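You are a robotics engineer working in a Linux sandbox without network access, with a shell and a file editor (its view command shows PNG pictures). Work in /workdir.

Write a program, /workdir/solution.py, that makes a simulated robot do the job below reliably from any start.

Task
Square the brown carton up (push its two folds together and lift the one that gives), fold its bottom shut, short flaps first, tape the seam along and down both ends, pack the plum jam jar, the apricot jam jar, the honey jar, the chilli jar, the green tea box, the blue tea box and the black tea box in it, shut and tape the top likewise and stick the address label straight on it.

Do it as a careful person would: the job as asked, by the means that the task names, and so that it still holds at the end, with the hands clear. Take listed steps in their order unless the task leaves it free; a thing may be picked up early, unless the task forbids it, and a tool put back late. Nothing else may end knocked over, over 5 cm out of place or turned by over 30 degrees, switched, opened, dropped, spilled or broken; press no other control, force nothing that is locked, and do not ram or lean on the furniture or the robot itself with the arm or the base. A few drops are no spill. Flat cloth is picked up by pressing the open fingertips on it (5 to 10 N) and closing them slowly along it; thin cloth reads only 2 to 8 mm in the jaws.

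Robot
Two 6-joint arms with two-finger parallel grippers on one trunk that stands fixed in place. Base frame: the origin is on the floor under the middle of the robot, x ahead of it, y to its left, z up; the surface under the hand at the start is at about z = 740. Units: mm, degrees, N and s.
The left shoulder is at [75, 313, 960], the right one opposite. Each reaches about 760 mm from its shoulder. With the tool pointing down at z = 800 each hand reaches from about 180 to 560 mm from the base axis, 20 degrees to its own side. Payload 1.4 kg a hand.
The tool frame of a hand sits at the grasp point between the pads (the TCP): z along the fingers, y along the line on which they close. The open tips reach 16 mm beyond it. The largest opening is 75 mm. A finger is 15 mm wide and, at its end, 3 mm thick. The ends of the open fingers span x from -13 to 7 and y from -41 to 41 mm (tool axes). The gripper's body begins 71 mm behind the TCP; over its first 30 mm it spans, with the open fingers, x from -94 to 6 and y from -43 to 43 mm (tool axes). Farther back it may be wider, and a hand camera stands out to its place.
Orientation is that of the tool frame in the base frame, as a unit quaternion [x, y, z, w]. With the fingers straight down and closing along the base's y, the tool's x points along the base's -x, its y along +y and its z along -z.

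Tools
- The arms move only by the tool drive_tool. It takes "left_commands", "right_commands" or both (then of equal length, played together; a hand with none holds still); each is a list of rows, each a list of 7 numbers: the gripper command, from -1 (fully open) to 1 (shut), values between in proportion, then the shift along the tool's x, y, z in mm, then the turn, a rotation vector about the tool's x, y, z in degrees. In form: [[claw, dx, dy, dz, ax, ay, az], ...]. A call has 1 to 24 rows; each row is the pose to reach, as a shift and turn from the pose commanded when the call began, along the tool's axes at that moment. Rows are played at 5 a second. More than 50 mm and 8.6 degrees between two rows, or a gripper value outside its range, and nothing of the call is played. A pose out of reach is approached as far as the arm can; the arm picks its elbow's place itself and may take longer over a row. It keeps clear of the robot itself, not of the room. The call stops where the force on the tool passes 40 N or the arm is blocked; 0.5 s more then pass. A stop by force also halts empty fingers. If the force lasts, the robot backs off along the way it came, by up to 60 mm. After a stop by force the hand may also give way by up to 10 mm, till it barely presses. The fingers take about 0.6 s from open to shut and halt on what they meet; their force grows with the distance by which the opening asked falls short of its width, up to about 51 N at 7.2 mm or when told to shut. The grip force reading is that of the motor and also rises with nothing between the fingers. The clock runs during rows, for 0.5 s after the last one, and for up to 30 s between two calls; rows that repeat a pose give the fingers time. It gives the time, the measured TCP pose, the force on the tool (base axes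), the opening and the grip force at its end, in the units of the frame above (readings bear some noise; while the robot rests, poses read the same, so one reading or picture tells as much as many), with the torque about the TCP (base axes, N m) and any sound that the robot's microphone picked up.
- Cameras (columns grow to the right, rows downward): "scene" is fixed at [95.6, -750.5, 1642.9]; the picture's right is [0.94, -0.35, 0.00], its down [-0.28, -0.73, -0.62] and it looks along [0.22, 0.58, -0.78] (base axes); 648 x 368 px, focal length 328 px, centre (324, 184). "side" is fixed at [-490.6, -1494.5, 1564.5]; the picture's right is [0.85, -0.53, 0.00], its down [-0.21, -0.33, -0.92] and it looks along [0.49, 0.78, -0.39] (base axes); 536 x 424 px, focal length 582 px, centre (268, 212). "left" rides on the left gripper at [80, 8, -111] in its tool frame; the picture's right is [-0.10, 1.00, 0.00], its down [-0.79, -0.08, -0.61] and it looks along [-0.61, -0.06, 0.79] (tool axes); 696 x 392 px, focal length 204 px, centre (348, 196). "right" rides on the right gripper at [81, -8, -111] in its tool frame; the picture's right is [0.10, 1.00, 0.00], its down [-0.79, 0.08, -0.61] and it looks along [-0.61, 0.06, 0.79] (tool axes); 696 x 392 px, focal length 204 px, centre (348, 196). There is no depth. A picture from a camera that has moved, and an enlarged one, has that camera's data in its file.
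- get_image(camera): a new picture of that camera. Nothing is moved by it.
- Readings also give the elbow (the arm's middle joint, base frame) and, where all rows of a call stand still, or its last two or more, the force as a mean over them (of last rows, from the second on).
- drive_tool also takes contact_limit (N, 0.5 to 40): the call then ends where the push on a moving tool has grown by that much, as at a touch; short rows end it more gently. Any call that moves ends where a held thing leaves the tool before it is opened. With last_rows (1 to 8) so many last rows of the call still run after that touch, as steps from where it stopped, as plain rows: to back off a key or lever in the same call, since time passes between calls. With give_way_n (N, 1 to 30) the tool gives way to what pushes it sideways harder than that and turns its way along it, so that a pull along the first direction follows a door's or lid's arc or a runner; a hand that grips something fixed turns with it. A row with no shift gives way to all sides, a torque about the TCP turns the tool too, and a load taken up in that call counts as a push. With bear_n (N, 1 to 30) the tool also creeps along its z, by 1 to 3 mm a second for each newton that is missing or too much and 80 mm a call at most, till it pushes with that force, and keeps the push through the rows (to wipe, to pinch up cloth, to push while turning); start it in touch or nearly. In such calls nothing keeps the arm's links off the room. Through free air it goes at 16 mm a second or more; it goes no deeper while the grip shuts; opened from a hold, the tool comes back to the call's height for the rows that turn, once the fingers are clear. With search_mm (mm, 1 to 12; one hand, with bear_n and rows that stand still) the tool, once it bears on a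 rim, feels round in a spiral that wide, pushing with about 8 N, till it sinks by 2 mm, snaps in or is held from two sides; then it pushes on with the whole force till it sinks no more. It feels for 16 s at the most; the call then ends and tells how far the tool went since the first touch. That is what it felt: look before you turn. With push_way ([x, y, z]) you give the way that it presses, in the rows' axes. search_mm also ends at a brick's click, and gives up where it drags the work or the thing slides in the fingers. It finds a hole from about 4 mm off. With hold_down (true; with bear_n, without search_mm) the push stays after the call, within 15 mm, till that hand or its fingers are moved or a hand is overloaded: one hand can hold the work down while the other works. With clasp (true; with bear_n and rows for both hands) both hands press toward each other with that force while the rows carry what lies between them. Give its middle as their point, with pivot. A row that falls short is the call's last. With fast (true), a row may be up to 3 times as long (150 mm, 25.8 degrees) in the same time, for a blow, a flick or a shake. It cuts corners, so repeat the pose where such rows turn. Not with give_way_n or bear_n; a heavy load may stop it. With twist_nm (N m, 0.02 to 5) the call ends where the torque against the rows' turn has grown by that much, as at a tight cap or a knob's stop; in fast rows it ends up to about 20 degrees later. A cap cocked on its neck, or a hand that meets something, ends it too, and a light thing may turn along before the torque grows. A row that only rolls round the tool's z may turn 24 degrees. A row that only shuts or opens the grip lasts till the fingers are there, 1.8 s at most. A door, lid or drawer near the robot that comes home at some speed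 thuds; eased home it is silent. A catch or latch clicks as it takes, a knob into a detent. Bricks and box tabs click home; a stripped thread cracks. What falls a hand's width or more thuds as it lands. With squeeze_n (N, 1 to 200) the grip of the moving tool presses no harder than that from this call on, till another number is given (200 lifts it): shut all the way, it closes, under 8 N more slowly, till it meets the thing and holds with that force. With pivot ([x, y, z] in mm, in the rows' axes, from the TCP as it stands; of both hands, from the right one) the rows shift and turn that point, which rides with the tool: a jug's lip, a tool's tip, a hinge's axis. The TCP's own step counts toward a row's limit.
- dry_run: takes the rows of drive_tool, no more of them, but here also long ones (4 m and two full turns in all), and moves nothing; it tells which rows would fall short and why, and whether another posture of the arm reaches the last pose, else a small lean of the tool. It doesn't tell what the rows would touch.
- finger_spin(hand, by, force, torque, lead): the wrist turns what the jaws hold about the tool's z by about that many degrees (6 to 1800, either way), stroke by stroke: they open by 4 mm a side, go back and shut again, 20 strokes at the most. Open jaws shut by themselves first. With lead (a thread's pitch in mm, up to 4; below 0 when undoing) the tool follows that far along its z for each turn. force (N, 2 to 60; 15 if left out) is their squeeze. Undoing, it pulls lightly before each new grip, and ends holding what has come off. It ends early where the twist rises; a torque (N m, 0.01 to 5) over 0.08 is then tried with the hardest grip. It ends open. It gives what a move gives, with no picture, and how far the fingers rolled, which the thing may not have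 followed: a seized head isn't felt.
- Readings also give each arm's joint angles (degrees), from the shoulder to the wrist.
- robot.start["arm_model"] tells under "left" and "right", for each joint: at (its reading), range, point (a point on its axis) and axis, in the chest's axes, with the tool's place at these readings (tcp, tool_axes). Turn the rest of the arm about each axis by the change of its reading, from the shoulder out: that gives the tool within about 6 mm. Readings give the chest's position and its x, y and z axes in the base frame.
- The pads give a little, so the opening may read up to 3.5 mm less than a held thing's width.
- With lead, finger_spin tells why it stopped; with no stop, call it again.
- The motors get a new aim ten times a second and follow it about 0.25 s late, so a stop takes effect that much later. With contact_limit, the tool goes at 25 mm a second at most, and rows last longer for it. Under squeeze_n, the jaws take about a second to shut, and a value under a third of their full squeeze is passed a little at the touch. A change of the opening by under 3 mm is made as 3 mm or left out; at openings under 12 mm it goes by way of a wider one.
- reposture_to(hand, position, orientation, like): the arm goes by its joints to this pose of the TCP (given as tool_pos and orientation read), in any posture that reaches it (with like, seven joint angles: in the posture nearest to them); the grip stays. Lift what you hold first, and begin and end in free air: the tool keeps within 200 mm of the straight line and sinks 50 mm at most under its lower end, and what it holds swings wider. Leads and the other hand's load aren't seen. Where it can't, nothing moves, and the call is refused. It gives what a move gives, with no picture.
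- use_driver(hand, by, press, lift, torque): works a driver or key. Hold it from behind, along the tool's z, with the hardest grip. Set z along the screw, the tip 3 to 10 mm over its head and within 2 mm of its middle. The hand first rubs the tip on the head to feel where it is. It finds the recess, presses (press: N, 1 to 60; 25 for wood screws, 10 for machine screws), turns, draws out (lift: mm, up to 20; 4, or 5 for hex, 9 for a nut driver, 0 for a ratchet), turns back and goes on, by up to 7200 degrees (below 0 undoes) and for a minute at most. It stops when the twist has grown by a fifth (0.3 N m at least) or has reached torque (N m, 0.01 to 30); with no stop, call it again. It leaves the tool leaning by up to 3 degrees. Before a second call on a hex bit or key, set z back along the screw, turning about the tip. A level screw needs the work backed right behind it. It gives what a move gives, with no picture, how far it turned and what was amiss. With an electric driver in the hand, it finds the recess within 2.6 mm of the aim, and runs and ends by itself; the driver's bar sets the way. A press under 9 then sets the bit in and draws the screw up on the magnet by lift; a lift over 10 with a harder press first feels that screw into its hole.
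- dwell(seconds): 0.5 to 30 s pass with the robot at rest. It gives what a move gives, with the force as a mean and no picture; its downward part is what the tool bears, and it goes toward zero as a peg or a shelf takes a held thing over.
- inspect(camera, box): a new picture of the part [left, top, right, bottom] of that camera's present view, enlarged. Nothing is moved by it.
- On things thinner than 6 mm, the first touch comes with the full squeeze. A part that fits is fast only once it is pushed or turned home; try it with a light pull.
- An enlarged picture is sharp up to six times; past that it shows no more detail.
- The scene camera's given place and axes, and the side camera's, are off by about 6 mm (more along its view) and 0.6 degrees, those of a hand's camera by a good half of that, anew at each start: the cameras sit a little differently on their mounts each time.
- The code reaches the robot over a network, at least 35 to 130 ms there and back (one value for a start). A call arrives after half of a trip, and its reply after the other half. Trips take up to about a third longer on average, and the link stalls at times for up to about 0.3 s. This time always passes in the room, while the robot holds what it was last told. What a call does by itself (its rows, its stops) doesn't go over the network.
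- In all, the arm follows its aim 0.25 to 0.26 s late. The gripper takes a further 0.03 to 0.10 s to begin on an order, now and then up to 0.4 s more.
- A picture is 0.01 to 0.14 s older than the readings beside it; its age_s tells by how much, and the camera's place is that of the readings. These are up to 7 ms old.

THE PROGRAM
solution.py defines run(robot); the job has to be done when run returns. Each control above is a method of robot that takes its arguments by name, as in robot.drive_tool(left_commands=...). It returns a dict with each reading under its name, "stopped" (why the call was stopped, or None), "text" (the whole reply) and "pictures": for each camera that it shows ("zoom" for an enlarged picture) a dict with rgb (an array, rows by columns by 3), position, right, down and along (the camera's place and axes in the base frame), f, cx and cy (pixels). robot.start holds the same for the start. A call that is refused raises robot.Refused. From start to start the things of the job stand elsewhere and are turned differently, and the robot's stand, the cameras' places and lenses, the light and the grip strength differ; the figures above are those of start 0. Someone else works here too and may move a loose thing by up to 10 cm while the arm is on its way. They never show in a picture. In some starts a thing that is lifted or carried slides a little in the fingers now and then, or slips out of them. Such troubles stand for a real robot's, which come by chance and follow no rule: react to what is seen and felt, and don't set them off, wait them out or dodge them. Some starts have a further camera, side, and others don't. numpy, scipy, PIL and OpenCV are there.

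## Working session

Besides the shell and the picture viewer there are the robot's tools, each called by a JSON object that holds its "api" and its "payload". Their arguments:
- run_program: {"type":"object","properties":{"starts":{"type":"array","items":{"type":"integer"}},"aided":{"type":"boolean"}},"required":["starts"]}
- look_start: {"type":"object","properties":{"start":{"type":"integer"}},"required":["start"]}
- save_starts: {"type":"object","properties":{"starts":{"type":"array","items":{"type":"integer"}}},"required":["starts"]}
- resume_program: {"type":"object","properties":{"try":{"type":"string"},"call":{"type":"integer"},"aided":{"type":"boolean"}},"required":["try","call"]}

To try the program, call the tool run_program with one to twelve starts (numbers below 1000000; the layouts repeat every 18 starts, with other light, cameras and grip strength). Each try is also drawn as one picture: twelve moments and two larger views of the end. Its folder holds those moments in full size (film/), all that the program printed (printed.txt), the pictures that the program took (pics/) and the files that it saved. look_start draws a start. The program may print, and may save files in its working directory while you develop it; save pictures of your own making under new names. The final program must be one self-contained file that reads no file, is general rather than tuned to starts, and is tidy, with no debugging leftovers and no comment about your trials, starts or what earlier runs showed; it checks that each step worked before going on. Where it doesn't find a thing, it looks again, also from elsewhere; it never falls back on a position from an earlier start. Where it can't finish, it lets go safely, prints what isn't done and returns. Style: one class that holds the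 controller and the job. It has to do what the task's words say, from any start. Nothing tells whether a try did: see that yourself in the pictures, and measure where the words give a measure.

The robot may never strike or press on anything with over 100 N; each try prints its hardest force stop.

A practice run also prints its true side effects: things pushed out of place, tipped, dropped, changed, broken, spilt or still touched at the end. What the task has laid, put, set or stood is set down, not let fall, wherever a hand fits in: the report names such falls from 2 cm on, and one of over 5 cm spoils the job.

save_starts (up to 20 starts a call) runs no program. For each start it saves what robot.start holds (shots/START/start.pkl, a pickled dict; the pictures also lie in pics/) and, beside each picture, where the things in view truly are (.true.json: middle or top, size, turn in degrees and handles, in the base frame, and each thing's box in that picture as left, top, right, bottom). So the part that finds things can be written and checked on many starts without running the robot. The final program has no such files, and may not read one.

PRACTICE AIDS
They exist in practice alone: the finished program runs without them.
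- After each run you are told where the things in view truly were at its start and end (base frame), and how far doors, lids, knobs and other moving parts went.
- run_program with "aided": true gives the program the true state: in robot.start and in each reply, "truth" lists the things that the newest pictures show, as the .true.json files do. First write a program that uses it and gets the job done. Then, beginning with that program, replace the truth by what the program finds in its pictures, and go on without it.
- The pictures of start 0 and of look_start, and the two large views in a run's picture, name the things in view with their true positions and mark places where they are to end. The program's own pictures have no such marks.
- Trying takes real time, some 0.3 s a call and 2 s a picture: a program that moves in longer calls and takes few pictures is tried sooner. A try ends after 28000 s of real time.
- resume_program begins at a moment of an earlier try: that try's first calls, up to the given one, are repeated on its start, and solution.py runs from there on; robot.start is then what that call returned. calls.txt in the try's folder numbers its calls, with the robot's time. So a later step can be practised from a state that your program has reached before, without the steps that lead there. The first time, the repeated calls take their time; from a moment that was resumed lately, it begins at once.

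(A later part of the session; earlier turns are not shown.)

```bash
cd /workdir; cat src/a_geometry.py src/c_motion.py
```

```text
"""Make up a carton, pack seven goods in it, tape it shut and label it.

Units are mm, degrees, N and s. Poses are planned in a frame that the hand
cameras measure; the arms' readings are calibrated against it at the start.
"""
from collections import namedtuple
from contextlib import suppress
from itertools import product
from types import SimpleNamespace

import cv2
import numpy as np
from scipy.optimize import least_squares
from scipy.spatial.transform import Rotation

# ---------------------------------------------------------------- geometry

X, Y, Z = np.eye(3)
TABLE = 740.0
OPEN, SHUT = 75.0, 0.0

# A place of the tool: position, axes, opening (None keeps it) and the force that it is to exert.
Pose = namedtuple("Pose", "p R grip force", defaults=(None, np.zeros(3)))
# A block: middle, axes and half sizes.
Block = namedtuple("Block", "p R half")


def vec(*values):
    return np.array(values, float)


def sin(angle):
    return np.sin(np.radians(angle))


def cos(angle):
    return np.cos(np.radians(angle))


def length(v):
    return np.linalg.norm(v, axis=-1)


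def unit(v):
    return v / np.maximum(length(v), 1e-9)[..., None]


def heading(v):
    return np.degrees(np.arctan2(v[..., 1], v[..., 0]))


def level(angle):
    """The level direction with that heading."""
    return np.stack([cos(angle), sin(angle), np.zeros_like(angle, float)], -1)


def wrap(angle, period=360):
    return (angle + period / 2) % period - period / 2


def rot(axis, angle):
    return Rotation.from_rotvec(unit(axis) * np.radians(angle)[..., None]).as_matrix()


def rotvec(R):
    return Rotation.from_matrix(R).as_rotvec(degrees=True)


def frame(z, x):
    """Axes with the given z, and x as near as can be to the given one."""
    z = unit(z)
    x = unit(x - z * np.sum(z * x, -1, keepdims=True))
    return np.stack([x, np.cross(z, x), np.broadcast_to(z, x.shape)], -1)


def leaning(toward, angle, x=None):
    """A tool that points down, its wrist leant toward a level direction."""
    return frame(-Z * cos(angle) - toward * sin(angle), toward if x is None else x)


def between(a, b, t):
    turn = Rotation.from_rotvec(rotvec(a.R.T @ b.R) * t, degrees=True).as_matrix()
    return Pose(a.p + (b.p - a.p) * t, a.R @ turn, b.grip, a.force + (b.force - a.force) * t)


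def moved(pose, shift, **changes):
    return pose._replace(**{"p": pose.p + shift, "force": np.zeros(3), **changes})


def backed(pose, distance, **changes):
    """The pose drawn back along its fingers."""
    return moved(pose, -pose.R[:, 2] * distance, **changes)


def touching(point, R, grip=SHUT, force=0.0, normal=Z, span=0.0):
    """The pose in which the fingertips bear on the plane through a point and push into it."""
    corners = vec(*product((-6, 7), (-3 - span / 2, 3 + span / 2), (0,))) @ R.T
    return Pose(point - 16 * R[:, 2] - normal * (corners @ normal).min(), R, grip, -normal * force)


CUBE = vec(*product((-1, 1), repeat=3))


def corners(block, grow=0.0):
    return block.p + (CUBE * (block.half + grow)) @ block.R.T


def cylinder(radius, low, high, sides=16):
    ring = level(np.arange(sides) * 360 / sides) * radius
    return np.vstack([ring + Z * low, ring + Z * high])


def gap(balls, block):
    """Distance of balls (x, y, z, radius) from a block, negative inside."""
    out = abs((balls[..., :3] - block.p) @ block.R) - block.half
    return length(np.maximum(out, 0)) + np.minimum(out.max(-1), 0) - balls[..., 3]


# ---------------------------------------------------------------- the arms

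LOW = vec(-148, -88, 22, -88, 2, -118)
HIGH = vec(173, 118, 162, 88, 178, 118)
WRIST_TO_TCP = vec(43.9, 0, 166.3)
STIFFNESS = vec(80, 80, 80, 11, 10.5, 10)       # N m per radian
FRICTION = vec(.34, .88, .82, .75, .8, .7)      # by this a joint trails its command
PLAY = vec(-.13, 0, 0, -.06, -.15, -.22)        # by this a link trails its motor
SAG = vec(0, .45, .6, .5, -.5, 0)               # of the links, per unit of gravity load
DROOP = vec(0, 0, -.3, -.2, .5, 0)              # of the motors, likewise
PLATFORM = Block(vec(0, 0, 420), np.eye(3), vec(150, 420, 420))
MAST = Block(vec(-60, 0, 1200), np.eye(3), vec(60, 60, 600))


def shoulder(side):
    """side is 1 for the right arm and -1 for the left."""
    return vec(60, -300 * side, 960)


def forward(side, q):
    """Tool position, tool axes and the chain (shoulder, elbow, bend, wrist, wrist centre)."""
    upper, fore, pitch = np.moveaxis(np.cumsum(q[..., 1:4], -1), -1, 0)
    out = level(side * q[..., 0])

    def along(angle):
        return out * sin(angle)[..., None] + Z * cos(angle)[..., None]

    top = shoulder(side) + 20 * out
    elbow = top + 264 * along(upper)
    bend = elbow + 60 * along(fore - 90) + 40 * along(fore)
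    wrist = bend + 205 * along(fore)
    centre = wrist + 73.9 * along(pitch)
    angles = np.stack([side * q[..., 0], pitch, side * (q[..., 4] - 90)], -1)
    R = Rotation.from_euler("ZYX", angles, degrees=True).as_matrix() @ rot(Z, side * q[..., 5])
    return centre + R @ WRIST_TO_TCP, R, (top, elbow, bend, wrist, centre)


def inverse(side, p, R):
    centre = p - R @ WRIST_TO_TCP - shoulder(side)
    swing = heading(centre)
    L = rot(Z, -swing) @ R
    pitch = np.degrees(np.arctan2(L[..., 0, 2], L[..., 2, 2])) % 360
    out = length(centre[..., :2]) - 20 - 73.9 * sin(pitch)
    up = centre[..., 2] - 73.9 * cos(pitch)
    fore = np.hypot(60, 245)
    knee = np.degrees(np.arccos(np.clip((out ** 2 + up ** 2 - 264 ** 2 - fore ** 2) / (528 * fore), -1, 1)))
    q2 = np.degrees(np.arctan2(out, up) - np.arctan2(fore * sin(knee), 264 + fore * cos(knee)))
    q3 = knee + np.degrees(np.arctan2(60, 245))
    q5 = 90 - side * np.degrees(np.arcsin(np.clip(L[..., 1, 2], -1, 1)))
    q6 = side * np.degrees(np.arctan2(L[..., 1, 0], L[..., 1, 1]))
    return np.stack([side * swing, q2, q3, pitch - q2 - q3, q5, q6], -1)


def slack(q):
    """Degrees left to the nearest joint limit."""
    return np.minimum(q - LOW, HIGH - q).min(-1)


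def gravity(q):
    """The arm's own weight on each joint, in the units of SAG and DROOP."""
    upper, fore, pitch = np.moveaxis(np.cumsum(q[..., 1:4], -1), -1, 0)
    hand = 1.2 * sin(pitch) * (74 + 60 * sin(q[..., 4]))
    elbow = 1.8 * (245 * sin(fore) - 60 * cos(fore)) + hand
    none = np.zeros_like(hand)
    return np.stack([none, (792 * sin(upper) + elbow) / 1000, elbow / 1000, hand / 200,
                     cos(pitch) * cos(q[..., 4]), none], -1)


def yielding(side, q, force, point):
    """By how much each soft joint gives when the tool exerts a force at a point of its own."""
    p, R, _ = forward(side, q + np.vstack([np.zeros(6), np.eye(6) * .01]))
    work = (p + R @ point) @ force / 1000
    return np.degrees((work[1:] - work[0]) / np.radians(.01) / STIFFNESS)


def hand_balls(side, width):
    """The hand in its tool frame, as convex groups of balls: two fingers, body, motor, camera."""
    finger = vec(*[(x, r, z, r) for z, r, xs in ((13, 2.5, (-4, 5)), (0, 4, (-12, -4, 3)),
                                                 (-20, 7, (-26, -13, 0)), (-40, 10, (-48, -25, -3)),
                                                 (-58, 13, (-80, -55, -30, -6))) for x in xs])
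    finger[:, 1] += width / 2
    body = vec(*[(x, y, -82, 14) for x in (-80, -56, -32, -8) for y in (-29, 0, 29)])
    motor = vec(*[(-44, 0, z, 29) for z in (-114, -140, -166)])
    camera = vec((10, 0, -125, 8), (35, 0, -125, 8), (58, -5 * side, -125, 8), (81, -8 * side, -120, 16))
    return [finger, finger * (1, -1, 1, 1), body, motor, camera]


class Packer:
    """The controller of both arms, their cameras, and the job."""

    def __init__(self, robot):
        self.robot = robot
        self.reply = robot.start
        self.random = np.random.default_rng(0)
        self.left, self.right = self.new_arm("left", -1), self.new_arm("right", 1)
        self.arms = (self.left, self.right)
        self.heard = []
        self.surveyed = False
        self.table = None
        self.carton = None
        self.gun = None
        self.label = None
        self.goods = []
        self.site = None        # the place and height that work() counts poses from

    # ------------------------------------------------------------ arm control

    def new_arm(self, name, side):
        """errors: offsets of the joints (6), of the base (3) and of the camera's mount (3 + 3)."""
        arm = SimpleNamespace(name=name, side=side, errors=np.zeros(15), way=np.zeros(6), trim=np.zeros(6),
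                              casts=[], held=None)
        self.carry(arm)
        (p, R), picture = self.reading(arm)[:2], self.robot.start["pictures"][name]
        arm.camera = Pose(R.T @ (picture["position"] - p), R.T @ camera_axes(picture))
        arm.command = self.reading(arm)._replace(grip=min(self.width(arm), OPEN))
        arm.aim = self.pose(arm)._replace(grip=arm.command.grip)
        return arm

    @staticmethod
    def carry(arm, balls=np.zeros((0, 4)), weight=0.0, centre=np.zeros(3), point=vec(0, 0, 16)):
        """Tell an arm what it holds: its outline, its weight and where that acts, and its working point."""
        arm.cargo, arm.weight, arm.centre, arm.point = balls, weight, centre, point

    def other(self, arm):
        return self.right if arm is self.left else self.left

    def width(self, arm):
        return self.reply[arm.name + "_gripper_width"]

    def reading(self, arm):
        return Pose(vec(*self.reply[arm.name + "_tool_pos"]),
                    Rotation.from_quat(self.reply[arm.name + "_orientation"]).as_matrix())

    def joints(self, arm):
        return inverse(arm.side, *self.reading(arm)[:2])

    @staticmethod
    def true_pose(arm, q):
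        p, R, _ = forward(arm.side, q + arm.errors[:6] + SAG * gravity(q))
        return Pose(p + arm.errors[6:9], R)

    def pose(self, arm):
        return self.true_pose(arm, self.joints(arm) + PLAY * arm.way)

    @staticmethod
    def exact(arm, p, R):
        """The joint readings for true poses, whether within the limits or not."""
        q = inverse(arm.side, p - arm.errors[6:9], R) - arm.errors[:6]
        return q - SAG * gravity(q)

    def solve(self, arm, pose):
        """The joint readings that come nearest to a true pose."""
        q = self.exact(arm, pose.p, pose.R)
        if slack(q) > 2:
            return q

        def miss(x):
            got = self.true_pose(arm, x)
            return np.r_[got.p - pose.p, 1.5 * rotvec(got.R @ pose.R.T)]

        return least_squares(miss, np.clip(q, LOW + 2.1, HIGH - 2.1), bounds=(LOW + 2, HIGH - 2), xtol=1e-4).x

    def reachable(self, arm, pose, spare=6):
        """The pose, its wrist leant toward the shoulder as far as reach demands."""
        across = np.cross((pose.p - shoulder(arm.side)) * (1, 1, 0), Z)
        axes = rot(across, np.arange(0., 62, 2)) @ pose.R
        room = np.minimum(slack(self.exact(arm, pose.p, axes)), spare)
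        return pose._replace(R=axes[room.argmax()])

    @staticmethod
    def order(arm, q, force):
        """The pose to command so that the soft joints come to q and the tool exerts a force."""
        q = (q + arm.way * (FRICTION - PLAY) + DROOP * gravity(q) + arm.trim
             + yielding(arm.side, q, force, arm.point) + yielding(arm.side, q, Z * arm.weight, arm.centre))
        return Pose(*forward(arm.side, np.clip(q, LOW + (.5, .5, -4, .5, .5, .5), HIGH - (.5, .5, -4, .5, .5, .5)))[:2])

    def call(self, control, **arguments):
        try:
            reply = getattr(self.robot, control)(**arguments)
        except self.robot.Refused as refusal:
            raise RuntimeError(f"{control} was refused: {refusal}")
        if "left_tool_pos" in reply:
            self.reply = reply
        self.heard += [line for line in reply["text"].splitlines() if line.startswith("heard")]
        return reply

    def send(self, orders, **options):
        """Play (arm, commanded poses) pairs together. Raises if a call ends before its last row."""
        rows = [[] for _ in orders]
        for k in range(len(orders[0][1])):
            spans = [(poses[k - 1] if k else arm.command, poses[k]) for arm, poses in orders]
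            parts = int(max(max(length(b.p - a.p) / 49, length(rotvec(a.R.T @ b.R)) / 8.4) for a, b in spans)) + 1
            for row, (a, b) in zip(rows, spans):
                row += [between(a, b, (i + 1) / parts) for i in range(parts)]
        for first in range(0, len(rows[0]), 24):
            for (arm, _), row in zip(orders, rows):
                p, R = arm.command[:2]
                options[arm.name + "_commands"] = [
                    np.r_[1 - 2 * to.grip / OPEN, R.T @ (to.p - p), rotvec(R.T @ to.R)].tolist()
                    for to in row[first:first + 24]]
                arm.command = row[first:first + 24][-1]
            reply = self.call("drive_tool", **options)
            short = [line for line in reply["text"].splitlines() if "out of reach" in line or "would meet" in line]
            if reply["stopped"] or short:
                for arm, _ in orders:
                    arm.command = self.reading(arm)._replace(grip=arm.command.grip)
                    arm.aim = self.pose(arm)._replace(grip=arm.command.grip)
                raise RuntimeError(reply["stopped"] or short[0])

    def resume(self, arm):
        """In free air after a stop: make the commanded pose known again."""
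        arm.command = self.reading(arm)._replace(grip=arm.command.grip)
        self.call("reposture_to", hand=arm.name, position=list(self.reply[arm.name + "_tool_pos"]),
                  orientation=list(self.reply[arm.name + "_orientation"]), like=list(self.reply[arm.name + "_joint angles"]))

    def go(self, left=None, right=None, step=30, turn=6, hold=0, settle=0):
        """Move either hand or both along straight lines through true poses."""
        paths = [(arm, [arm.aim] + ([way] if isinstance(way, Pose) else list(way)))
                 for arm, way in zip(self.arms, (left, right)) if way is not None]
        stations = [[] for _ in paths]
        for k in range(1, len(paths[0][1])):
            for _, way in paths:
                if way[k].grip is None:
                    way[k] = way[k]._replace(grip=way[k - 1].grip)
            spans = [way[k - 1:k + 1] for _, way in paths]
            parts = int(max(max(length(b.p - a.p) / step, length(rotvec(a.R.T @ b.R)) / turn,
                                length(b.force - a.force) / 2) for a, b in spans) - 1e-6) + 1
            for row, (a, b) in zip(stations, spans):
                row += [between(a, b, (i + 1) / parts) for i in range(parts)]
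        orders = []
        for (arm, way), row in zip(paths, stations):
            arm.trim, last, poses = np.zeros(6), self.solve(arm, arm.aim), []
            for pose in row:
                q = self.solve(arm, pose)
                moves = abs(q - last) > .08
                arm.way, last = np.where(moves, np.sign(q - last), arm.way), np.where(moves, q, last)
                poses.append(self.order(arm, q, pose.force)._replace(grip=pose.grip))
            arm.aim = way[-1]
            orders.append((arm, poses + poses[-1:] * hold))
        self.send(orders)
        for _ in range(settle):
            self.settle(*[arm for arm, _ in paths])

    def work(self, left=None, right=None, **options):
        """As go, with poses in the frame of the present site."""
        self.go(*[way and [placed(pose, *self.site) for pose in ([way] if isinstance(way, Pose) else way)]
                  for way in (left, right)], **options)

    def drive(self, arm, way, **options):
        self.go(**{arm.name: way}, **options)

    def settle(self, *arms):
        """Take out what the joints' friction has left of the way to the aim."""
        orders = []
        for arm in arms:
            q = self.solve(arm, arm.aim)
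            now, goal = self.pose(arm), self.true_pose(arm, q)
            if length(now.p - goal.p) > 2.5 or length(rotvec(now.R.T @ goal.R)) > 1:
                error = q - self.joints(arm) - PLAY * arm.way
                moves = abs(error) > (.15, .25, .25, .3, .3, .5)
                arm.way, arm.trim = np.where(moves, np.sign(error), arm.way), arm.trim + .8 * error * moves
                orders.append((arm, [self.order(arm, q, arm.aim.force)._replace(grip=arm.aim.grip)] * 2))
        if orders:
            self.send(orders)

    def jaws(self, arm, width, squeeze=200):
        """Work the fingers alone and give their opening once they are at rest."""
        arm.aim = arm.aim._replace(grip=width)
        for _ in range(4):
            before = self.width(arm)
            self.send([(arm, [arm.command._replace(grip=width)])], squeeze_n=squeeze)
            if abs(self.width(arm) - before) < 1 or abs(self.width(arm) - width) < 1:
                break
        return self.width(arm)

    def wait(self, seconds):
        self.call("dwell", seconds=seconds)

    # ------------------------------------------------------------ keeping clear

    def outline(self, arm, q, width):
        """The arm at N sets of joint readings, as convex groups of balls, each (N, count, 4)."""
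        p, R, chain = forward(arm.side, q + arm.errors[:6])
        p = p + arm.errors[6:9]
        top, elbow, bend, wrist, centre = (point + arm.errors[6:9] for point in chain)
        hand = hand_balls(arm.side, width) + ([arm.cargo] if len(arm.cargo) else [])
        groups = [(p[:, None] + balls[:, :3] @ R.transpose(0, 2, 1), balls[:, 3]) for balls in hand]
        out = np.cross(unit(centre - wrist), level(arm.side * q[:, 0] + 90))
        for a, b, radius, count in ((centre + 50 * out, centre + 70 * out, 38, 2), (wrist, centre, 30, 3),
                                    (bend, wrist, 36, 5), (elbow, bend, 42, 2), (top, elbow, 35, 5)):
            groups.append((a[:, None] + (b - a)[:, None] * np.linspace(0, 1, count)[:, None], radius))
        return [np.dstack([points, np.broadcast_to(radius, points.shape[:2])]) for points, radius in groups]

    def clearance(self, arm, q, width, blocks, partner=True):
        """The least room at N sets of joint readings: to the table, the blocks and the robot itself."""
        groups = self.outline(arm, q, width)
        balls, front = np.hstack(groups), np.hstack(groups[:-3])
        room = [balls[..., 2] - balls[..., 3] - TABLE, gap(front, PLATFORM) - 20, gap(front, MAST) - 40]
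        room += [gap(balls, block) for block in blocks]
        room.append(self.apart(front, groups[-1]) - 5)
        if partner:
            other = self.other(arm)
            theirs = np.hstack(self.outline(other, self.joints(other)[None], other.aim.grip))
            room.append(self.apart(balls[:, ::2], theirs[:, ::2]) - 55)
        return np.hstack(room).min(1)

    @staticmethod
    def apart(a, b):
        distance = length(a[:, :, None, :3] - b[:, None, :, :3]) - a[:, :, None, 3] - b[:, None, :, 3]
        return distance.min(2)

    def route(self, arm, goal, width, margin=25):
        """Joint readings that lead from the arm's aim to a goal and keep clear of everything."""
        start, blocks = self.solve(arm, arm.aim), self.obstacles()
        ends = self.clearance(arm, np.array([start, goal]), width, blocks)

        def densely(stops):
            return np.vstack([np.linspace(a, b, int(abs((b - a) * (1.6, 1.6, 1.3, 1, 1, .7)).max() / 6) + 2)[1:]
                              for a, b in zip(stops, stops[1:])])

        def excess(path):
            from_ends = abs(path[:, None] - (start, goal)).max(2)
            need = np.minimum((ends - 2 + .7 * np.maximum(from_ends - 3, 0)).min(1), margin)
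            return np.maximum(need - self.clearance(arm, path, width, blocks), 0).sum()

        def raised(q, height):
            p, R = self.true_pose(arm, q)[:2]
            return self.solve(arm, self.reachable(arm, Pose(p + Z * max(height - p[2], 10), R)))

        options = [[]]
        for height in (900, 970, 1030, 1090):
            a, b = raised(start, height), raised(goal, height)
            options += [[a], [b], [a, b]]
        tried = []
        for attempt in range(300):
            if attempt < len(options):
                stops = options[attempt]
            else:
                stops = min(tried, key=lambda entry: entry[0])[1] or [(start + goal) / 2]
                stops = stops if len(stops) > 2 or attempt % 3 else [stops[0], (stops[0] + stops[-1]) / 2, stops[-1]]
                stops = [np.clip(q + self.random.normal(0, 9, 6), LOW + 5, HIGH - 5) for q in stops]
            path = densely([start, *stops, goal])
            tried.append((excess(path), stops, path))
            if tried[-1][0] == 0:
                return path
        worst, _, path = min(tried, key=lambda entry: entry[0])
        if worst > 30:
            raise RuntimeError(f"the {arm.name} hand finds no free way")
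        return path

    def move(self, arm, pose, step=45, hold=0, settle=0):
        """Take a hand to a pose by a way that keeps clear of everything."""
        grip = arm.aim.grip if pose.grip is None else pose.grip
        path = self.route(arm, self.solve(arm, pose), max(grip, arm.aim.grip, self.width(arm)))
        way = [self.true_pose(arm, q)._replace(grip=grip) for q in path[:-1]]
        self.drive(arm, way + [pose], step=step, turn=8, hold=hold, settle=settle)

    def approach(self, left=None, right=None, **options):
        """As move, with poses in the frame of the present site."""
        for arm, pose in ((self.right, right), (self.left, left)):
            if pose:
                self.move(arm, placed(pose, *self.site), **options)

    def room(self, arm, poses, blocks, width=SHUT):
        """For each true pose, the least of the room round the arm and twice the slack of its joints."""
        q = self.exact(arm, vec(*[pose.p for pose in poses]), vec(*[pose.R for pose in poses]))
        room = 2 * slack(q)
        near = room > 0
        if near.any():
            room[near] = np.minimum(room[near], self.clearance(arm, q[near], width, blocks, partner=False))
        return room

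    def rest_pose(self, arm):
        p = shoulder(arm.side) + (235, -20 * arm.side, 60)
        return self.reachable(arm, Pose(p, leaning(-X, 10), None if len(arm.cargo) else SHUT))

    def stay(self, arm, pose):
        """Take a hand to a pose unless it is there."""
        if length(arm.aim.p - pose.p) > 30:
            self.move(arm, pose, hold=2)

    def rest(self, *arms):
        for arm in arms:
            self.stay(arm, self.rest_pose(arm))
```

```bash
cd /workdir; cat src/b_shapes.py src/b_work.py src/d_views.py
```

```text
# ---------------------------------------------------------------- the things
# A place on the table is (x, y, yaw). The carton's own x runs across it, away from the robot,
# and its own y along it, to the left.

def place(parts, x):
    """Convex parts given in a thing's own frame, set on the table."""
    R = rot(Z, x[2])
    return [part @ R.T + (x[0], x[1], TABLE) for part in parts]


def block_at(x, middle, half):
    return Block(place([vec(*middle)], x)[0], rot(Z, x[2]), vec(*half))


def shifted(x, ahead, left=0.0, turn=0.0):
    """A place moved along its own axes."""
    return vec(*place([vec(ahead, left, 0)], x)[0][:2], x[2] + turn)


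def flat_carton(x):
    """The upper faces of the flat carton."""
    def face(reach, *stations):
        return vec(*[(side * reach, y, z) for side in (-1, 1) for y, z in stations])

    return place([face(136.5, (-201.5, 13.5), (31.5, 13.5)), face(132.6, (38.5, 13.4), (201.5, 6.7)),
                  face(50.5, (-205, 13.5), (35, 13.5)), face(47, (35, 13.5), (205, 6.6)),
                  face(130, (20, 13.5), (50, 13))], x)


# The opened carton's stances: its axes, the angle of the flaps at its own lower end, its middle's height.
Stance = namedtuple("Stance", "R lower height")
LYING = Stance(rot(Y, -90), 0, 88.5)
BOTTOM_UP = Stance(np.eye(3), 0, 136.5)
ON_END = Stance(rot(X, -90), 90, 123.5)
UPRIGHT = Stance(np.eye(3), 90, 52.3)
HALF_LONG, HALF_WIDE, HALF_HIGH = 121.7, 86.8, 50.5


def panels(x, stance):
    """Walls and flaps as blocks. x: place, shear, and the upper flaps' angles (left, right, near, far)."""
    across, blocks = level(x[3]), []
    walls = ((HALF_LONG * Y, across, HALF_WIDE, 47), (-HALF_LONG * Y, across, HALF_WIDE, 47),
             (-HALF_WIDE * across, Y, HALF_LONG, HALF_HIGH), (HALF_WIDE * across, Y, HALF_LONG, HALF_HIGH))
    for (middle, along, half, high), upper in zip(walls, x[4:]):
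        out = unit(middle - along * (middle @ along))
        blocks.append((middle, (along, out, Z), (half + 1.7, 1.75, high)))
        for end, angle in ((Z, upper), (-Z, stance.lower)):
            way, normal = end * cos(angle) - out * sin(angle), end * sin(angle) + out * cos(angle)
            blocks.append((middle + end * high + way * 43, (along, normal, way), (half - 5.2, 1.75, 43)))
    R = rot(Z, x[2]) @ stance.R
    centre = vec(x[0], x[1], TABLE + stance.height * (cos(x[3]) if stance is LYING else 1))
    return [Block(centre + R @ p, R @ np.stack(axes, 1), vec(*half)) for p, axes, half in blocks]


# The tape gun's frame lies in the middle of its handle, with x toward the roller.
GUN_HEIGHT, GUN_WEIGHT, GUN_CENTRE, ROLLER = 29.0, .45 * 9.81, vec(105, 15, 0), vec(231, -34, 0)
GUN_RED = [vec(*product((-65, 65), (-10, 10), (-11, 11))), cylinder(38, 24, 25) + (126, 28, 0)]
GUN_BALLS = vec(*[(x, 0, 0, 15) for x in (-55, -25, 5, 35, 65)], (185, -15, 0, 27), (222, -22, 0, 27),
                *[(126 + 30 * cos(a), 28 + 30 * sin(a), 0, 26) for a in range(0, 360, 60)])


def gun_shape(x):
    return place([part + Z * GUN_HEIGHT for part in GUN_RED], x)


def gun_balls(places):
    """The gun's outline at each of N places."""
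    middles = places[:, None] * (1, 1, 0) + GUN_BALLS[:, :3] @ rot(Z, places[:, 2]).transpose(0, 2, 1)
    return np.dstack([middles + Z * (TABLE + GUN_HEIGHT), np.broadcast_to(GUN_BALLS[:, 3], middles.shape[:2])])


def gun_blocks(x):
    return [block_at(x, (0, 0, 29), (65, 11, 13)), block_at(x, (126, 28, 29), (50, 50, 25)),
            block_at(x, (205, -20, 29), (38, 26, 27))]


# The label's free end points along its own -x.
LABEL, FEEDER_HEIGHT = vec(*product((-57, 57), (-38, 38), (0,))), 75.0


def label_shape(x):
    return place([LABEL + Z * FEEDER_HEIGHT], x)


# How many goods there are of each look, and their sizes as they stand and as they may lie.
GOODS = {"gold": 4, "green": 1, "blue": 1, "black": 1}
JAR = (vec(46, 46, 62), vec(62, 46, 46))
TEA = (vec(52, 40, 68), vec(68, 52, 40), vec(68, 40, 52))


def standing(good):
    return good.size[2] > good.size[0]


def good_block(good):
    return block_at(good.x, Z * good.size[2] / 2, good.size / 2 * ((.92, .92, 1) if good.look == "gold" else 1))


def good_shape(good):
    """The shape function of a tea box, or of a jar's lid."""
    if good.look != "gold":
        part = (CUBE + Z) * good.size / 2
    else:
        part = cylinder(22, 53, 62) if standing(good) else cylinder(22, 22, 31) @ rot(Y, 90).T + Z * 23
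    return lambda x: place([part + Z * good.floor], x)


# ---------------------------------------------------------------- hand poses, in the frame of the thing worked on

DOWN = frame(-Z, -X)


def placed(pose, x, height=0.0):
    R = rot(Z, x[2])
    return Pose(R @ pose.p + (x[0], x[1], TABLE + height), R @ pose.R, pose.grip, R @ pose.force)


def tip(x, y, z, R, grip=SHUT, force=np.zeros(3)):
    """The pose with the fingertips at a point, none of their corners lower."""
    return touching(vec(x, y, z), R, grip)._replace(force=force)


def brace(y, z, push=0, lean=32, x=-25):
    """The left fingers at the flat carton's left fold, leant so as to bear on its lower layer."""
    return tip(x, y, z, rot(X, -lean) @ DOWN, force=-push * Y)


def lifter(y, z, force=np.zeros(3), lean=12, x=-35):
    """The right fingers at its right fold."""
    return tip(x, y, z, rot(X, lean) @ rot(Y, -25) @ DOWN, force=force)


def lifting(angle, push):
    """They push toward the left fold, at first upright so as to bear on the upper layer."""
    y, z = -35 - 170 * cos(angle), 170 * sin(angle) + 1
    return lifter(y, z, push * unit(vec(0, 205 - y, 4 - z)), np.interp(angle, (10, 18, 30), (1, 12, 20)))


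def overbending(angle):
    return lifter(-155 - 160 * cos(angle), 160 * sin(angle), lean=20, x=-20)


def clasping(side, half, pitch, push=0, lean=42):
    """Shut fingers on a wall at y = half or -half, pointing ahead and down by the pitch."""
    inward = side * Y
    R = frame(inward * sin(lean) + vec(cos(pitch), 0, -sin(pitch)) * cos(lean), vec(-sin(pitch), 0, -cos(pitch)))
    return Pose(-inward * half - 16 * R[:, 2], R, SHUT, inward * push)


# From here on heights count from the hinges of the long flaps.

def on_short_flap(out, angle, R, push, off, span, reach=60, x=0):
    way, normal = Z * cos(angle) - out * sin(angle), out * cos(angle) + Z * sin(angle)
    point = out * HALF_LONG + (x, 0, -3.5) + way * reach + normal * (1.75 + off)
    return touching(point, R, span, push, normal, span)


def astride(side, shear, grip, back=0):
    """A hand has the upper edge of the upright short flap on its side."""
    return backed(Pose(vec(0, -side * HALF_LONG, 68), rot(Z, shear) @ leaning(-X, 25), grip), back)


def left_flap(angle, push=0, off=0):
    return on_short_flap(Y, angle, leaning(Y, 40), push, off, 70, np.interp(angle, (15, 50), (70, 60)))


def right_flap(angle, push=0, off=0):
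    """On the empty carton, with two fingertips far apart so that it keeps square."""
    R = leaning(-Y, np.interp(angle, (30, 100), (28, 12)), Y)
    return on_short_flap(-Y, angle, R, push, off, 70, np.interp(angle, (15, 50), (73, 60)))


def right_top_flap(angle, push=0, off=0):
    return on_short_flap(-Y, angle, leaning(-X, 28), push, off, 0, 62, 16)


def keeping(angle, push=0, off=0):
    """The left hand keeps its short flap down and leaves room for the right hand."""
    return on_short_flap(Y, angle, leaning(Y, 58), push, off, 50, 56)


def wedge(angle, push=0, lift=0, grip=OPEN):
    """The open right hand holds both short flaps, one with each finger."""
    reach, bias = np.interp(angle, (65, 93), (70, 78)), np.interp(angle, (65, 93), (40, 45))
    return tip(16, reach * sin(angle) + bias - HALF_LONG, reach * cos(angle) - 1.7 + lift,
               leaning(-X, 20), grip, -push * Z)


NEAR, FAR = -1, 1


def pinching(flap, angle, grip=SHUT, push=0, back=0):
    """The left hand has the left end of a long flap between its fingers."""
    T = rot(Y, -flap * angle)
    pose = Pose(flap * HALF_WIDE * X + T @ vec(0, 103, 64), T @ leaning(Y, 73), grip)
    return backed(pose, back, force=-push * Z)


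def holding(angle, push=0, lift=0):
    """The right hand keeps the near long flap down."""
    return tip(60 * sin(angle) - HALF_WIDE, -50, 1.7 + 60 * cos(angle) + lift, leaning(-X, 20), OPEN,
               push * (X * cos(angle) - Z * sin(angle)))


def sweeping(flap, angle, push=0, lift=0, off=0):
    """One left finger turns a long flap; once both are shut, each finger holds one of them."""
    lean = np.interp(angle, (54, 75), (48, 36)) if flap == NEAR else 44
    x = flap * (HALF_WIDE - 62 * sin(angle) + (1.7 + off) * cos(angle) - 22.5)
    return tip(x, 90 if flap == NEAR else 60, 1.7 * sin(angle) + 62 * cos(angle) + lift, leaning(Y, lean), 45,
               -push * (Z * sin(angle) + flap * X * cos(angle)))


def anchoring(lift, push=0):
    """The left hand pins the carton down beside the seam."""
    return tip(68, 20, 1.7 + lift, leaning(level(30), 45, Y), force=-push * Z)


def dragging(grip, back=0):
    """The left hand has the upper edge of the upright far flap."""
    return backed(Pose(vec(HALF_WIDE, 30, 72), leaning(Y, 25), grip), back)


# The hand on the gun's handle, in the gun's frame: to move it about, and to tape with it.
MOVING_GRIP = Pose(vec(44, 0, -7), leaning(-X, 20))
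TAPING_GRIP = Pose(vec(46, 0, -7), leaning(-X, 8, X))


def rolling(grip, y, z, rise, force=np.zeros(3)):
    """The hand when the roller's axis is at (y, z) over the seam and the handle rises toward +y."""
    R = frame(-X, -Y * cos(rise) - Z * sin(rise))
    return Pose(vec(0, y, z) + R @ (grip.p - ROLLER), R @ grip.R, SHUT, force)


def on_label(x, z, pitch, grip=SHUT):
    """Fingertips that point along x and down by the pitch, one above the other."""
    R = frame(vec(cos(pitch), 0, -sin(pitch)), Y)
    return Pose(vec(x, 0, z) - 16 * R[:, 2], R, grip)


def dabbing(x, z, push=0):
    return tip(x, 0, z, leaning(X, 30), 44, -push * Z)


def on_good(height, tilt, depth):
    """Fingers that reach a depth below the top of a standing thing, the wrist leant along its x."""
    R = leaning(X, tilt)
    return Pose(Z * (height - depth + 7 * cos(tilt)) - 9 * R[:, 2], R)


# Where the goods go in the carton, in the order of packing: x, y and the heading of the hand's x.
SLOTS = {"jar": ((48, -58, 0), (-48, -58, 180), (0, 91, 90), (48, 54, 0)),
         "tea": ((46, -2, 0), (-46, -2, 180), (-46, 52, 180))}


    # ------------------------------------------------------------ taking pictures

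    def viewpoints(self, arm, target, distance, count=1, rises=(50, 90), turns=(0, 360), spread=False):
        """Poses from which the hand camera shows a target clear of the fingers.

        A single one lies near the arm's present posture; several lie far from each other, in
        the eye's place or, with spread, in the joints.
        """
        n = 1500
        rise = self.random.uniform(*rises, n)
        gaze = -level(self.random.uniform(*turns, n)) * cos(rise)[:, None] - Z * sin(rise)[:, None]
        eye = target - gaze * distance * self.random.uniform(.9, 1.1, (n, 1))
        R = frame(gaze, level(self.random.uniform(0, 360, n))) @ frame(vec(-sin(17), 0, cos(17)), X).T
        p = eye - R @ arm.camera.p
        q = self.exact(arm, p, R)
        keep = np.flatnonzero(slack(q) > 8)
        keep = keep[self.clearance(arm, q[keep], SHUT, self.obstacles()) > 35] if len(keep) else keep
        if not len(keep):
            raise RuntimeError(f"the {arm.name} hand finds no place to look from")
        here = self.solve(arm, arm.aim)
        chosen = [keep[length(q[keep] - here).argmin()]]
        place = q * (1, 1, 1, 1.5, 1.5, .8) if spread else eye
        while len(chosen) < count:
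            chosen.append(keep[length(place[keep, None] - place[chosen]).min(1).argmax()])
        tour = chosen[:1]
        for _ in chosen[1:]:
            tour.append(min(set(chosen) - set(tour), key=lambda k: abs(q[k] - q[tour[-1]]).max(), default=tour[0]))
        return [Pose(p[k], R[k]) for k in tour]

    def aim_camera(self, view):
        """Set a view's place and axes from its joint readings and the arm's calibration."""
        arm = view.arm
        p, R = self.true_pose(arm, view.q)[:2]
        view.p = p + R @ (arm.camera.p + arm.errors[9:12])
        view.R = R @ Rotation.from_rotvec(arm.errors[12:], degrees=True).as_matrix() @ arm.camera.R
        return view

    def photo(self, arm):
        """A picture of a hand camera, with its place, its colours and what the robot hides in it."""
        picture = self.call("get_image", camera=arm.name)["pictures"][arm.name]
        R = camera_axes(picture) @ arm.camera.R.T
        q = inverse(arm.side, picture["position"] - R @ arm.camera.p, R) + PLAY * arm.way
        view = SimpleNamespace(arm=arm, q=q, rgb=picture["rgb"], f=picture["f"],
                               middle=vec(picture["cx"], picture["cy"]))
        view.robot = [(each, self.joints(each), self.width(each)) for each in self.arms]
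        return self.develop(self.aim_camera(view))

    def develop(self, view):
        parts = []
        for arm, q, width in view.robot:
            own = arm is view.arm
            groups = self.outline(arm, (view.q if own else q + SAG * gravity(q))[None], width)
            for balls in groups[:4] + groups[5:] if own else groups:
                reach = balls[0, :, None, 3:] * .9 + (0 if own else 10)
                parts.append((balls[0, :, None, :3] + reach * CUBE @ view.R.T).reshape(-1, 3))
        view.hidden = cover(view, parts, 6)
        rgb = cv2.GaussianBlur(view.rgb.astype(np.float32), (0, 0), .7)
        table = project(view, vec(*product(range(330, 600, 10), range(-580, 480, 10), (TABLE,))))
        colours = sample(rgb, table[sample(view.hidden, table, 1.0) == 0])
        colours = colours[colours.max(1) < 250]
        if len(colours) > 300:
            colours = colours[colours[:, 2] >= np.percentile(colours[:, 2], 70)]
            view.arm.casts.append(np.median(colours / (colours[:, 2:] + 1), axis=0))
        colour = rgb / np.median(view.arm.casts or [np.ones(3)], axis=0)
        view.colour = (colour / (np.percentile(colour[..., 2], 92) + 1)).astype(np.float32)
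        return view

    def photos(self, arm, target, distance, count=1, **options):
        views = []
        for pose in self.viewpoints(arm, target, distance, count, **options):
            self.move(arm, pose._replace(grip=SHUT), hold=2)
            views.append(self.photo(arm))
        return views
```

```bash
cd /workdir; cat src/b_image.py src/e_sight.py
```

```text
# ---------------------------------------------------------------- pictures

def camera_axes(picture):
    return frame(vec(*picture["along"]), vec(*picture["right"]))


def project(view, points):
    local = (points - view.p) @ view.R
    return view.middle + view.f * local[..., :2] / np.maximum(local[..., 2:], 5)


def sample(image, pixels, outside=0.0):
    """An image's values at an array of (column, row) places."""
    flat = np.clip(pixels.reshape(-1, 2) - .5, -9, 9999).astype(np.float32)
    grid = np.resize(flat, (len(flat) // 1000 + 1, 1000, 2)) if len(flat) else np.zeros((1, 1, 2), np.float32)
    values = cv2.remap(image, grid, None, cv2.INTER_LINEAR, borderValue=(outside,) * 3)
    return values.reshape(-1, *image.shape[2:])[:len(flat)].reshape(pixels.shape[:-1] + image.shape[2:])


def cover(view, parts, grow):
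    """The pixels behind convex parts, each given by its corners."""
    mask = np.zeros(view.rgb.shape[:2], np.uint8)
    for part in parts:
        if ((part - view.p) @ view.R[:, 2]).max() > 5:
            cv2.fillConvexPoly(mask, cv2.convexHull(project(view, part).astype(np.int32)), 1)
    return cv2.dilate(mask, np.ones((2 * grow + 1,) * 2, np.uint8)).astype(np.float32)


def hiding(view, others, parts=None):
    """The pixels that the robot hides, and those other things that are not behind the given parts."""
    far = np.inf if parts is None else length(np.vstack(parts).mean(0) - view.p) + 20
    return np.maximum(view.hidden, cover(view, [part for part in others if length(part.mean(0) - view.p) < far], 2))


# How much a pixel looks like each thing, from its colour as a share of the table's.
LOOKS = {
    "board": lambda r, g, b: (np.minimum(r - b, 2.5 * (g - b)) - 2 * np.maximum(r - 2.5 * b, 0)) / .28,
    "gold": lambda r, g, b: (np.minimum(r, g) - 1.2 * b) / .16,
    "red": lambda r, g, b: (r - 2 * g + b) / .35,
    "green": lambda r, g, b: (g - np.maximum(r, b)) / .1,
    "blue": lambda r, g, b: (b - np.maximum(r, g)) / .1,
    "black": lambda r, g, b: (.6 - g - np.minimum(3 * (abs(r - g) + abs(b - g)), .4)) / .25,
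    "white": lambda r, g, b: (np.minimum(r, b) - .25) / .45,
}


def look(view, name):
    return LOOKS[name](*np.moveaxis(view.colour, -1, 0))


def silhouette(view, parts, spacing=5):
    """Points on the outline of convex parts, as weights of their corners, and outward normals in the picture."""
    pixels = project(view, np.vstack(parts))
    weights, normals, hulls, first = [], [], [], 0
    for part in parts:
        a = first + cv2.convexHull(pixels[first:first + len(part)].astype(np.float32), returnPoints=False)[:, 0]
        b, first = np.roll(a, -1), first + len(part)
        side = pixels[b] - pixels[a]
        outward = unit(side[:, ::-1] * (1, -1))
        hulls.append((outward, (outward * pixels[a]).sum(1)))
        ends = np.r_[0, np.cumsum(np.minimum(length(side), 500))]
        along = np.arange(spacing / 2, ends[-1], spacing)
        k = np.searchsorted(ends, along) - 1
        t = (along - ends[k]) / np.diff(ends)[k]
        mix = np.zeros((len(k), len(pixels)))
        mix[np.arange(len(k)), a[k]], mix[np.arange(len(k)), b[k]] = 1 - t, t
        weights.append(mix)
        normals.append(outward[k])
    weights, normals = np.vstack(weights), np.vstack(normals)
    points = weights @ np.vstack(parts)
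    beside = project(view, points) + 2 * normals
    free = (points - view.p) @ view.R[:, 2] > 40
    for outward, offset in hulls:
        free &= (beside @ outward.T - offset).max(1) > 0
    return weights[free], normals[free]


def edges(view, image, hidden, parts, reach):
    """Where the picture shows the outline: weights, normals and pixels, and how many points were in view."""
    weights, normals = silhouette(view, parts)
    steps = np.arange(-reach - 2, reach + 2.1, .5)
    lines = project(view, weights @ np.vstack(parts))[:, None] + normals[:, None] * steps[:, None]
    values, blind = sample(image, lines), sample(hidden, lines, 1.0) > 0
    drop = (values[:, :-6] - values[:, 6:]) * ~(blind[:, :-6] | blind[:, 6:])
    before, peak, after = drop[:, :-2], drop[:, 1:-1], drop[:, 2:]
    offsets = steps[4:-4] + .25 * (after - before) / np.maximum(2 * peak - before - after, 1e-6)
    merit = peak * (peak >= np.maximum(before, after)) * np.exp(-.5 * (steps[4:-4] / reach) ** 2)
    best, centre = (np.arange(len(merit)), merit.argmax(1)), len(steps) // 2
    seen = ~blind[:, centre - 3:centre + 4].any(1)
    found = seen & (merit[best] > .09)
    pixels = lines[:, centre] + normals * offsets[best][:, None]
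    return weights[found], normals[found], pixels[found], seen.sum()


def fit(views, name, shape, guess, spread, others=(), reaches=(12, 7, 4, 3)):
    """Bring the outline of shape(x), a list of convex parts, onto the edges in the pictures.

    Gives x, its standard errors, and for each view the outline points that match and that are in view.
    """
    layers = [(view, look(view, name), hiding(view, others, shape(guess))) for view in views]
    x, spread = guess, vec(*spread)

    def misses(trial):
        points = np.vstack(shape(trial))
        return np.concatenate([((project(view, weights @ points) - pixels) * normals).sum(1)
                               for view, (weights, normals, pixels, _) in zip(views, found)])

    for reach in reaches:
        found = [edges(*layer, shape(x), reach) for layer in layers]
        miss = misses(x)
        slopes = np.stack([misses(x + step) - miss for step in np.diag(spread / 1000)], 1) * 1000
        change = np.zeros(len(x))
        for scale in reach / vec(1, 2, 3, 4, 4, 4):
            trust = 1 / (1 + ((miss + slopes @ change) / scale) ** 2) / scale ** 2 / 4
            information = slopes.T * trust @ slopes + np.eye(len(x))
            change = -np.linalg.solve(information, slopes.T @ (trust * miss) + (x - guess) / spread)
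        x = x + change * spread
    close = np.split(abs(misses(x)) < 2, np.cumsum([len(each[0]) for each in found])[:-1])
    matched, seen = vec(*map(np.sum, close)), vec(*[each[3] for each in found])
    return SimpleNamespace(x=x, errors=spread * np.sqrt(np.diag(np.linalg.inv(information))), matched=matched,
                           seen=seen, support=matched.sum() / (seen.sum() + 5))


def scan(views, name, shape, guess, span, yaws, others=(), step=8, count=1):
    """The best (x, score) for shape(x) within a span round a guess, at places well apart."""
    shifts = vec(*product(*(np.arange(-side, side + 1, step) for side in span), (0,)))
    scores = np.zeros((len(yaws), len(shifts)))
    for view in views:
        hidden = hiding(view, others, shape(guess))
        image = cv2.GaussianBlur(np.clip(look(view, name), 0, 1), (0, 0), 1.5)
        for row, yaw in zip(scores, yaws):
            parts = shape(vec(*guess[:2], yaw, *guess[3:]))
            weights, normals = silhouette(view, parts, 2)
            few = np.linspace(0, len(weights), min(len(weights), 32), endpoint=False).astype(int)
            points, across = weights[few] @ np.vstack(parts), normals[few] @ view.R[:, :2].T * step * 1.2
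            inner, outer = (project(view, shifts[:, None] + points + sign * across) for sign in (-1, 1))
            seen = (sample(hidden, inner, 1.0) + sample(hidden, outer, 1.0)) == 0
            row += ((sample(image, inner) - sample(image, outer)) * seen).sum(1) / 32 / len(views)
    best, places = scores.max(0), []
    for _ in range(count):
        k = best.argmax()
        places.append((vec(*(guess[:2] + shifts[k, :2]), yaws[scores[:, k].argmax()], *guess[3:]), best[k]))
        best[length(shifts - shifts[k]) < 3 * step] = -1
    return places


GRID = np.stack(np.meshgrid(np.arange(100., 860, 5), np.arange(-740., 740, 5), TABLE, indexing="ij"), -1)[:, :, 0]


def carve(views, name, height, others=()):
    """A map over GRID of how well all pictures agree that a point at some height has a look."""
    total, weight = 0.0, .15
    for view in views:
        pixels = project(view, GRID + Z * height)
        seen = sample(hiding(view, others), pixels, 1.0) == 0
        seen = seen * np.minimum(350 / length(GRID - view.p), 1) ** 2
        total, weight = total + seen * np.clip(sample(look(view, name), pixels), 0, 1), weight + seen
    return total / weight


def peaks(chart, count):
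    chart, places = cv2.GaussianBlur(chart, (0, 0), 2), []
    while len(places) < count and chart.max() > .2:
        places.append(GRID.reshape(-1, 3)[chart.argmax()])
        chart[length(GRID - places[-1]) < 42] = 0
    return places


    # ------------------------------------------------------------ what stands where

    def surroundings(self):
        """The leaflet, the wall and what stands on the neighbouring tables."""
        near, middle, half = (self.table.near, self.table.middle, 240) if self.table else (160, 0, 450)
        aside = 845 if self.table else 700
        return [Block(vec(near + 515, middle - 15, 873), rot(Y, 33), vec(5, half, 162)),
                Block(vec(near + 720, 0, 1000), np.eye(3), vec(100, 1000, 600)),
                Block(vec(500, middle + aside, TABLE), np.eye(3), vec(400, 220, 110)),
                Block(vec(500, middle - aside - 150, TABLE), np.eye(3), vec(400, 220, 100))]

    def things(self, but=None):
        """The things of the job that no hand has, as blocks."""
        away = [id(thing) for thing in (but, self.left.held, self.right.held)]
        blocks = [good_block(good) for good in self.goods if id(good) not in away]
        if self.carton and self.carton is not but:
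            x, stance = self.carton.x, self.carton.stance
            blocks += panels(x, stance) if stance else [block_at(x, (0, 0, 7), (137, 205, 7))]
        if self.gun and id(self.gun) not in away:
            blocks += gun_blocks(self.gun.x)
        if self.label and self.label is not but:
            blocks.append(block_at(self.label.x, (12, 0, 38), (75, 60, 38)))
        return blocks

    def obstacles(self):
        unseen = [] if self.surveyed else [Block(vec(500, 0, TABLE), np.eye(3), vec(350, 750, 75))]
        return self.surroundings() + self.things() + unseen

    def on_table(self, p, margin):
        x, y = p[..., 0] - self.table.near, p[..., 1] - self.table.middle
        return (x > margin) & (abs(y) < 615 - margin) & (x < np.where(abs(y + 15) < 210 + margin, 430, 615) - margin)

    # ------------------------------------------------------------ finding things

    def survey(self):
        """Calibrate both arms on the flat carton, then find the table and all that is on it."""
        self.rest(self.right, self.left)
        views, guess, yaws = [self.photo(arm) for arm in self.arms], vec(430, -20, 0), np.arange(-60., 61, 5)
        spread = (.5, .7, .7, 3, 1.5, 3, 10, 10, 10, 3, 3, 6, .4, .4, .4)

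        def calibrated(x):
            self.left.errors, self.right.errors = x[3:18], x[18:]
            for view in views:
                self.aim_camera(view)
            return flat_carton(x)

        for _ in range(3):
            guess = scan(views, "board", flat_carton, guess, (200, 220), yaws, step=20)[0][0]
            views = []
            for arm in (self.right, self.left):
                views += self.photos(arm, vec(*guess[:2], TABLE), 310, 12, rises=(48, 90), spread=True)
                self.rest(arm)
            starts = scan(views, "board", flat_carton, guess, (140, 140), yaws, step=20, count=2)
            best = max((fit(views, "board", calibrated, np.r_[x, np.zeros(30)], (30, 30, 10, *spread, *spread),
                            reaches=(30, 25, 18, 12, 8, 5, 3, 3)) for x, _ in starts), key=lambda one: one.support)
            sound = best.support > .75 and (best.matched < .4 * best.seen).sum() < 3
            calibrated(best.x * sound)
            for arm in self.arms:
                arm.aim = self.pose(arm)._replace(grip=SHUT)
            if sound:
                break
        else:
            raise RuntimeError("the flat carton is not to be seen")
        self.carton = SimpleNamespace(name="the carton", x=best.x[:3], stance=None)
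        views += self.photos(self.right, vec(430, -430, TABLE), 380, 3)
        self.rest(self.right)
        views += self.photos(self.left, vec(470, 330, TABLE), 400, 4)
        chart = carve(views, "white", 0)
        ahead, across = np.median(chart[:, 60:-60], 1), np.median(chart[50:90, 200:], 0)
        self.table = SimpleNamespace(near=GRID[2 + (ahead[4:] - ahead[:-4])[:60].argmax(), 0, 0],
                                     middle=GRID[0, 202 + (across[4:] - across[:-4]).argmin(), 1] - 615)
        self.rest(self.left)
        side = vec(self.table.near + 180, self.table.middle - 400, 0)
        self.gun = SimpleNamespace(name="the tape gun", x=side)
        self.find_gun(views[24:27], 250)
        self.gun.home = self.gun.x
        self.label = SimpleNamespace(name="the label", x=side)
        self.find_label(views[24:27], 250)
        self.find_goods(views)
        self.surveyed = True

    def locate(self, thing, name, shape, spread, views, span, turn, step, arms=None, tries=3):
        """Fit a thing's place to pictures, searching a span round its last one; else look from elsewhere."""
        others = [corners(block) for block in self.things(thing)]
        yaws = thing.x[2] + np.arange(-turn, turn + 1., 8)
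        for attempt in range(tries):
            if attempt:
                views = self.views_of(np.vstack(shape(thing.x)).mean(0), arms or [self.right], 1 + attempt)
            starts = [thing.x] + [x for x, _ in scan(views, name, shape, thing.x, (span, span), yaws, others, step, 2)]
            fits = [fit(views, name, shape, x, spread, others, (step + 2, 7, 4, 3)) for x in starts]
            best = max(fits, key=lambda one: one.matched.sum() * one.support)
            if best.support > .6 - .07 * attempt and best.errors[:2].max() < 3:
                thing.x = best.x
                return best
        raise RuntimeError(f"{thing.name} is not to be seen")

    def views_of(self, target, arms, count=1, distance=340, rises=(45, 80)):
        views = []
        for arm in arms:
            views += self.photos(arm, target, distance, count, rises=rises)
            if len(arms) > 1:
                self.rest(arm)
        return views

    def find_gun(self, views, span=110):
        self.locate(self.gun, "red", gun_shape, (15, 15, 10), views, span, 176 if span > 150 else 32, 10)

    def find_label(self, views, span=110):
        self.locate(self.label, "white", label_shape, (15, 15, 10), views, span, 64 if span > 150 else 32, 8)

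    def carton_shape(self, x):
        return [corners(block) for block in panels(x, self.carton.stance)] if self.carton.stance else flat_carton(x)

    def find_carton(self, *arms, views=None, flaps=8):
        """Measure the carton's place, shear and upper flaps, by the cameras of the given hands."""
        carton = self.carton
        spread = (20, 20, 8, 8 if carton.stance.lower == 0 else .3, *[flaps] * 4) if carton.stance else (20, 20, 8)
        views = views or self.views_of(np.vstack(self.carton_shape(carton.x)).mean(0), arms, 3 - len(arms))
        return self.locate(carton, "board", self.carton_shape, spread, views, 120, 32, 12, arms=arms)

    def find_goods(self, views):
        """Find the goods that are not on the list, looking over the table part by part if need be."""
        spots = ((200, 350), (380, 400), (250, 50), (250, -250), (150, 450), (400, 200))
        for ahead, aside in (*spots, (None, None)):
            for name, count in GOODS.items():
                missing = count - sum(good.look == name for good in self.goods)
                for merit, good in self.candidates(views, name, missing) if missing else ():
                    free = all(length(good.x[:2] - other.x[:2]) > 38 for other in self.goods)
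                    if missing and free and merit > .3:
                        self.goods.append(good)
                        missing -= 1
            if len(self.goods) == sum(GOODS.values()):
                return
            if ahead:
                arm, target = self.left if aside > 0 else self.right, vec(self.table.near + ahead, aside, TABLE)
                self.rest(self.other(arm))
                views = views[-8:] + self.photos(arm, target, 360, 3)
        raise RuntimeError("not all the goods are to be seen")

    def candidates(self, views, name, count):
        """Goods of one look that the pictures may show, standing or lying, the likeliest first."""
        others, found = [corners(block) for block in self.things()], []
        for size in JAR if name == "gold" else TEA:
            height = 60 if size is JAR[0] else 23
            yaws = np.arange(0, 1 if size is JAR[0] else 360 if name == "gold" else 180, 15.)
            for p in peaks(carve(views, name, height, others) * self.on_table(GRID, 10), count + 2):
                good = SimpleNamespace(name="a good", look=name, size=size, floor=0.0, packed=False)
                near = [view for view in views if not sample(view.hidden, project(view, p + Z * height), 1.0)]
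                near = sorted(near, key=lambda view: length((view.p - p) * (1, 1, .3)))[:5]
                if len(near) > 1:
                    x, score = scan(near, name, good_shape(good), p * (1, 1, 0), (30, 30), yaws, others, 5)[0]
                    result = fit(near, name, good_shape(good), x, (10, 10, 20), others, (6, 4, 3))
                    good.x = result.x
                    found.append(((score + result.support) / 2 - (.1 if standing(good) else .2), good))
        return sorted(found, key=lambda entry: -entry[0])
```

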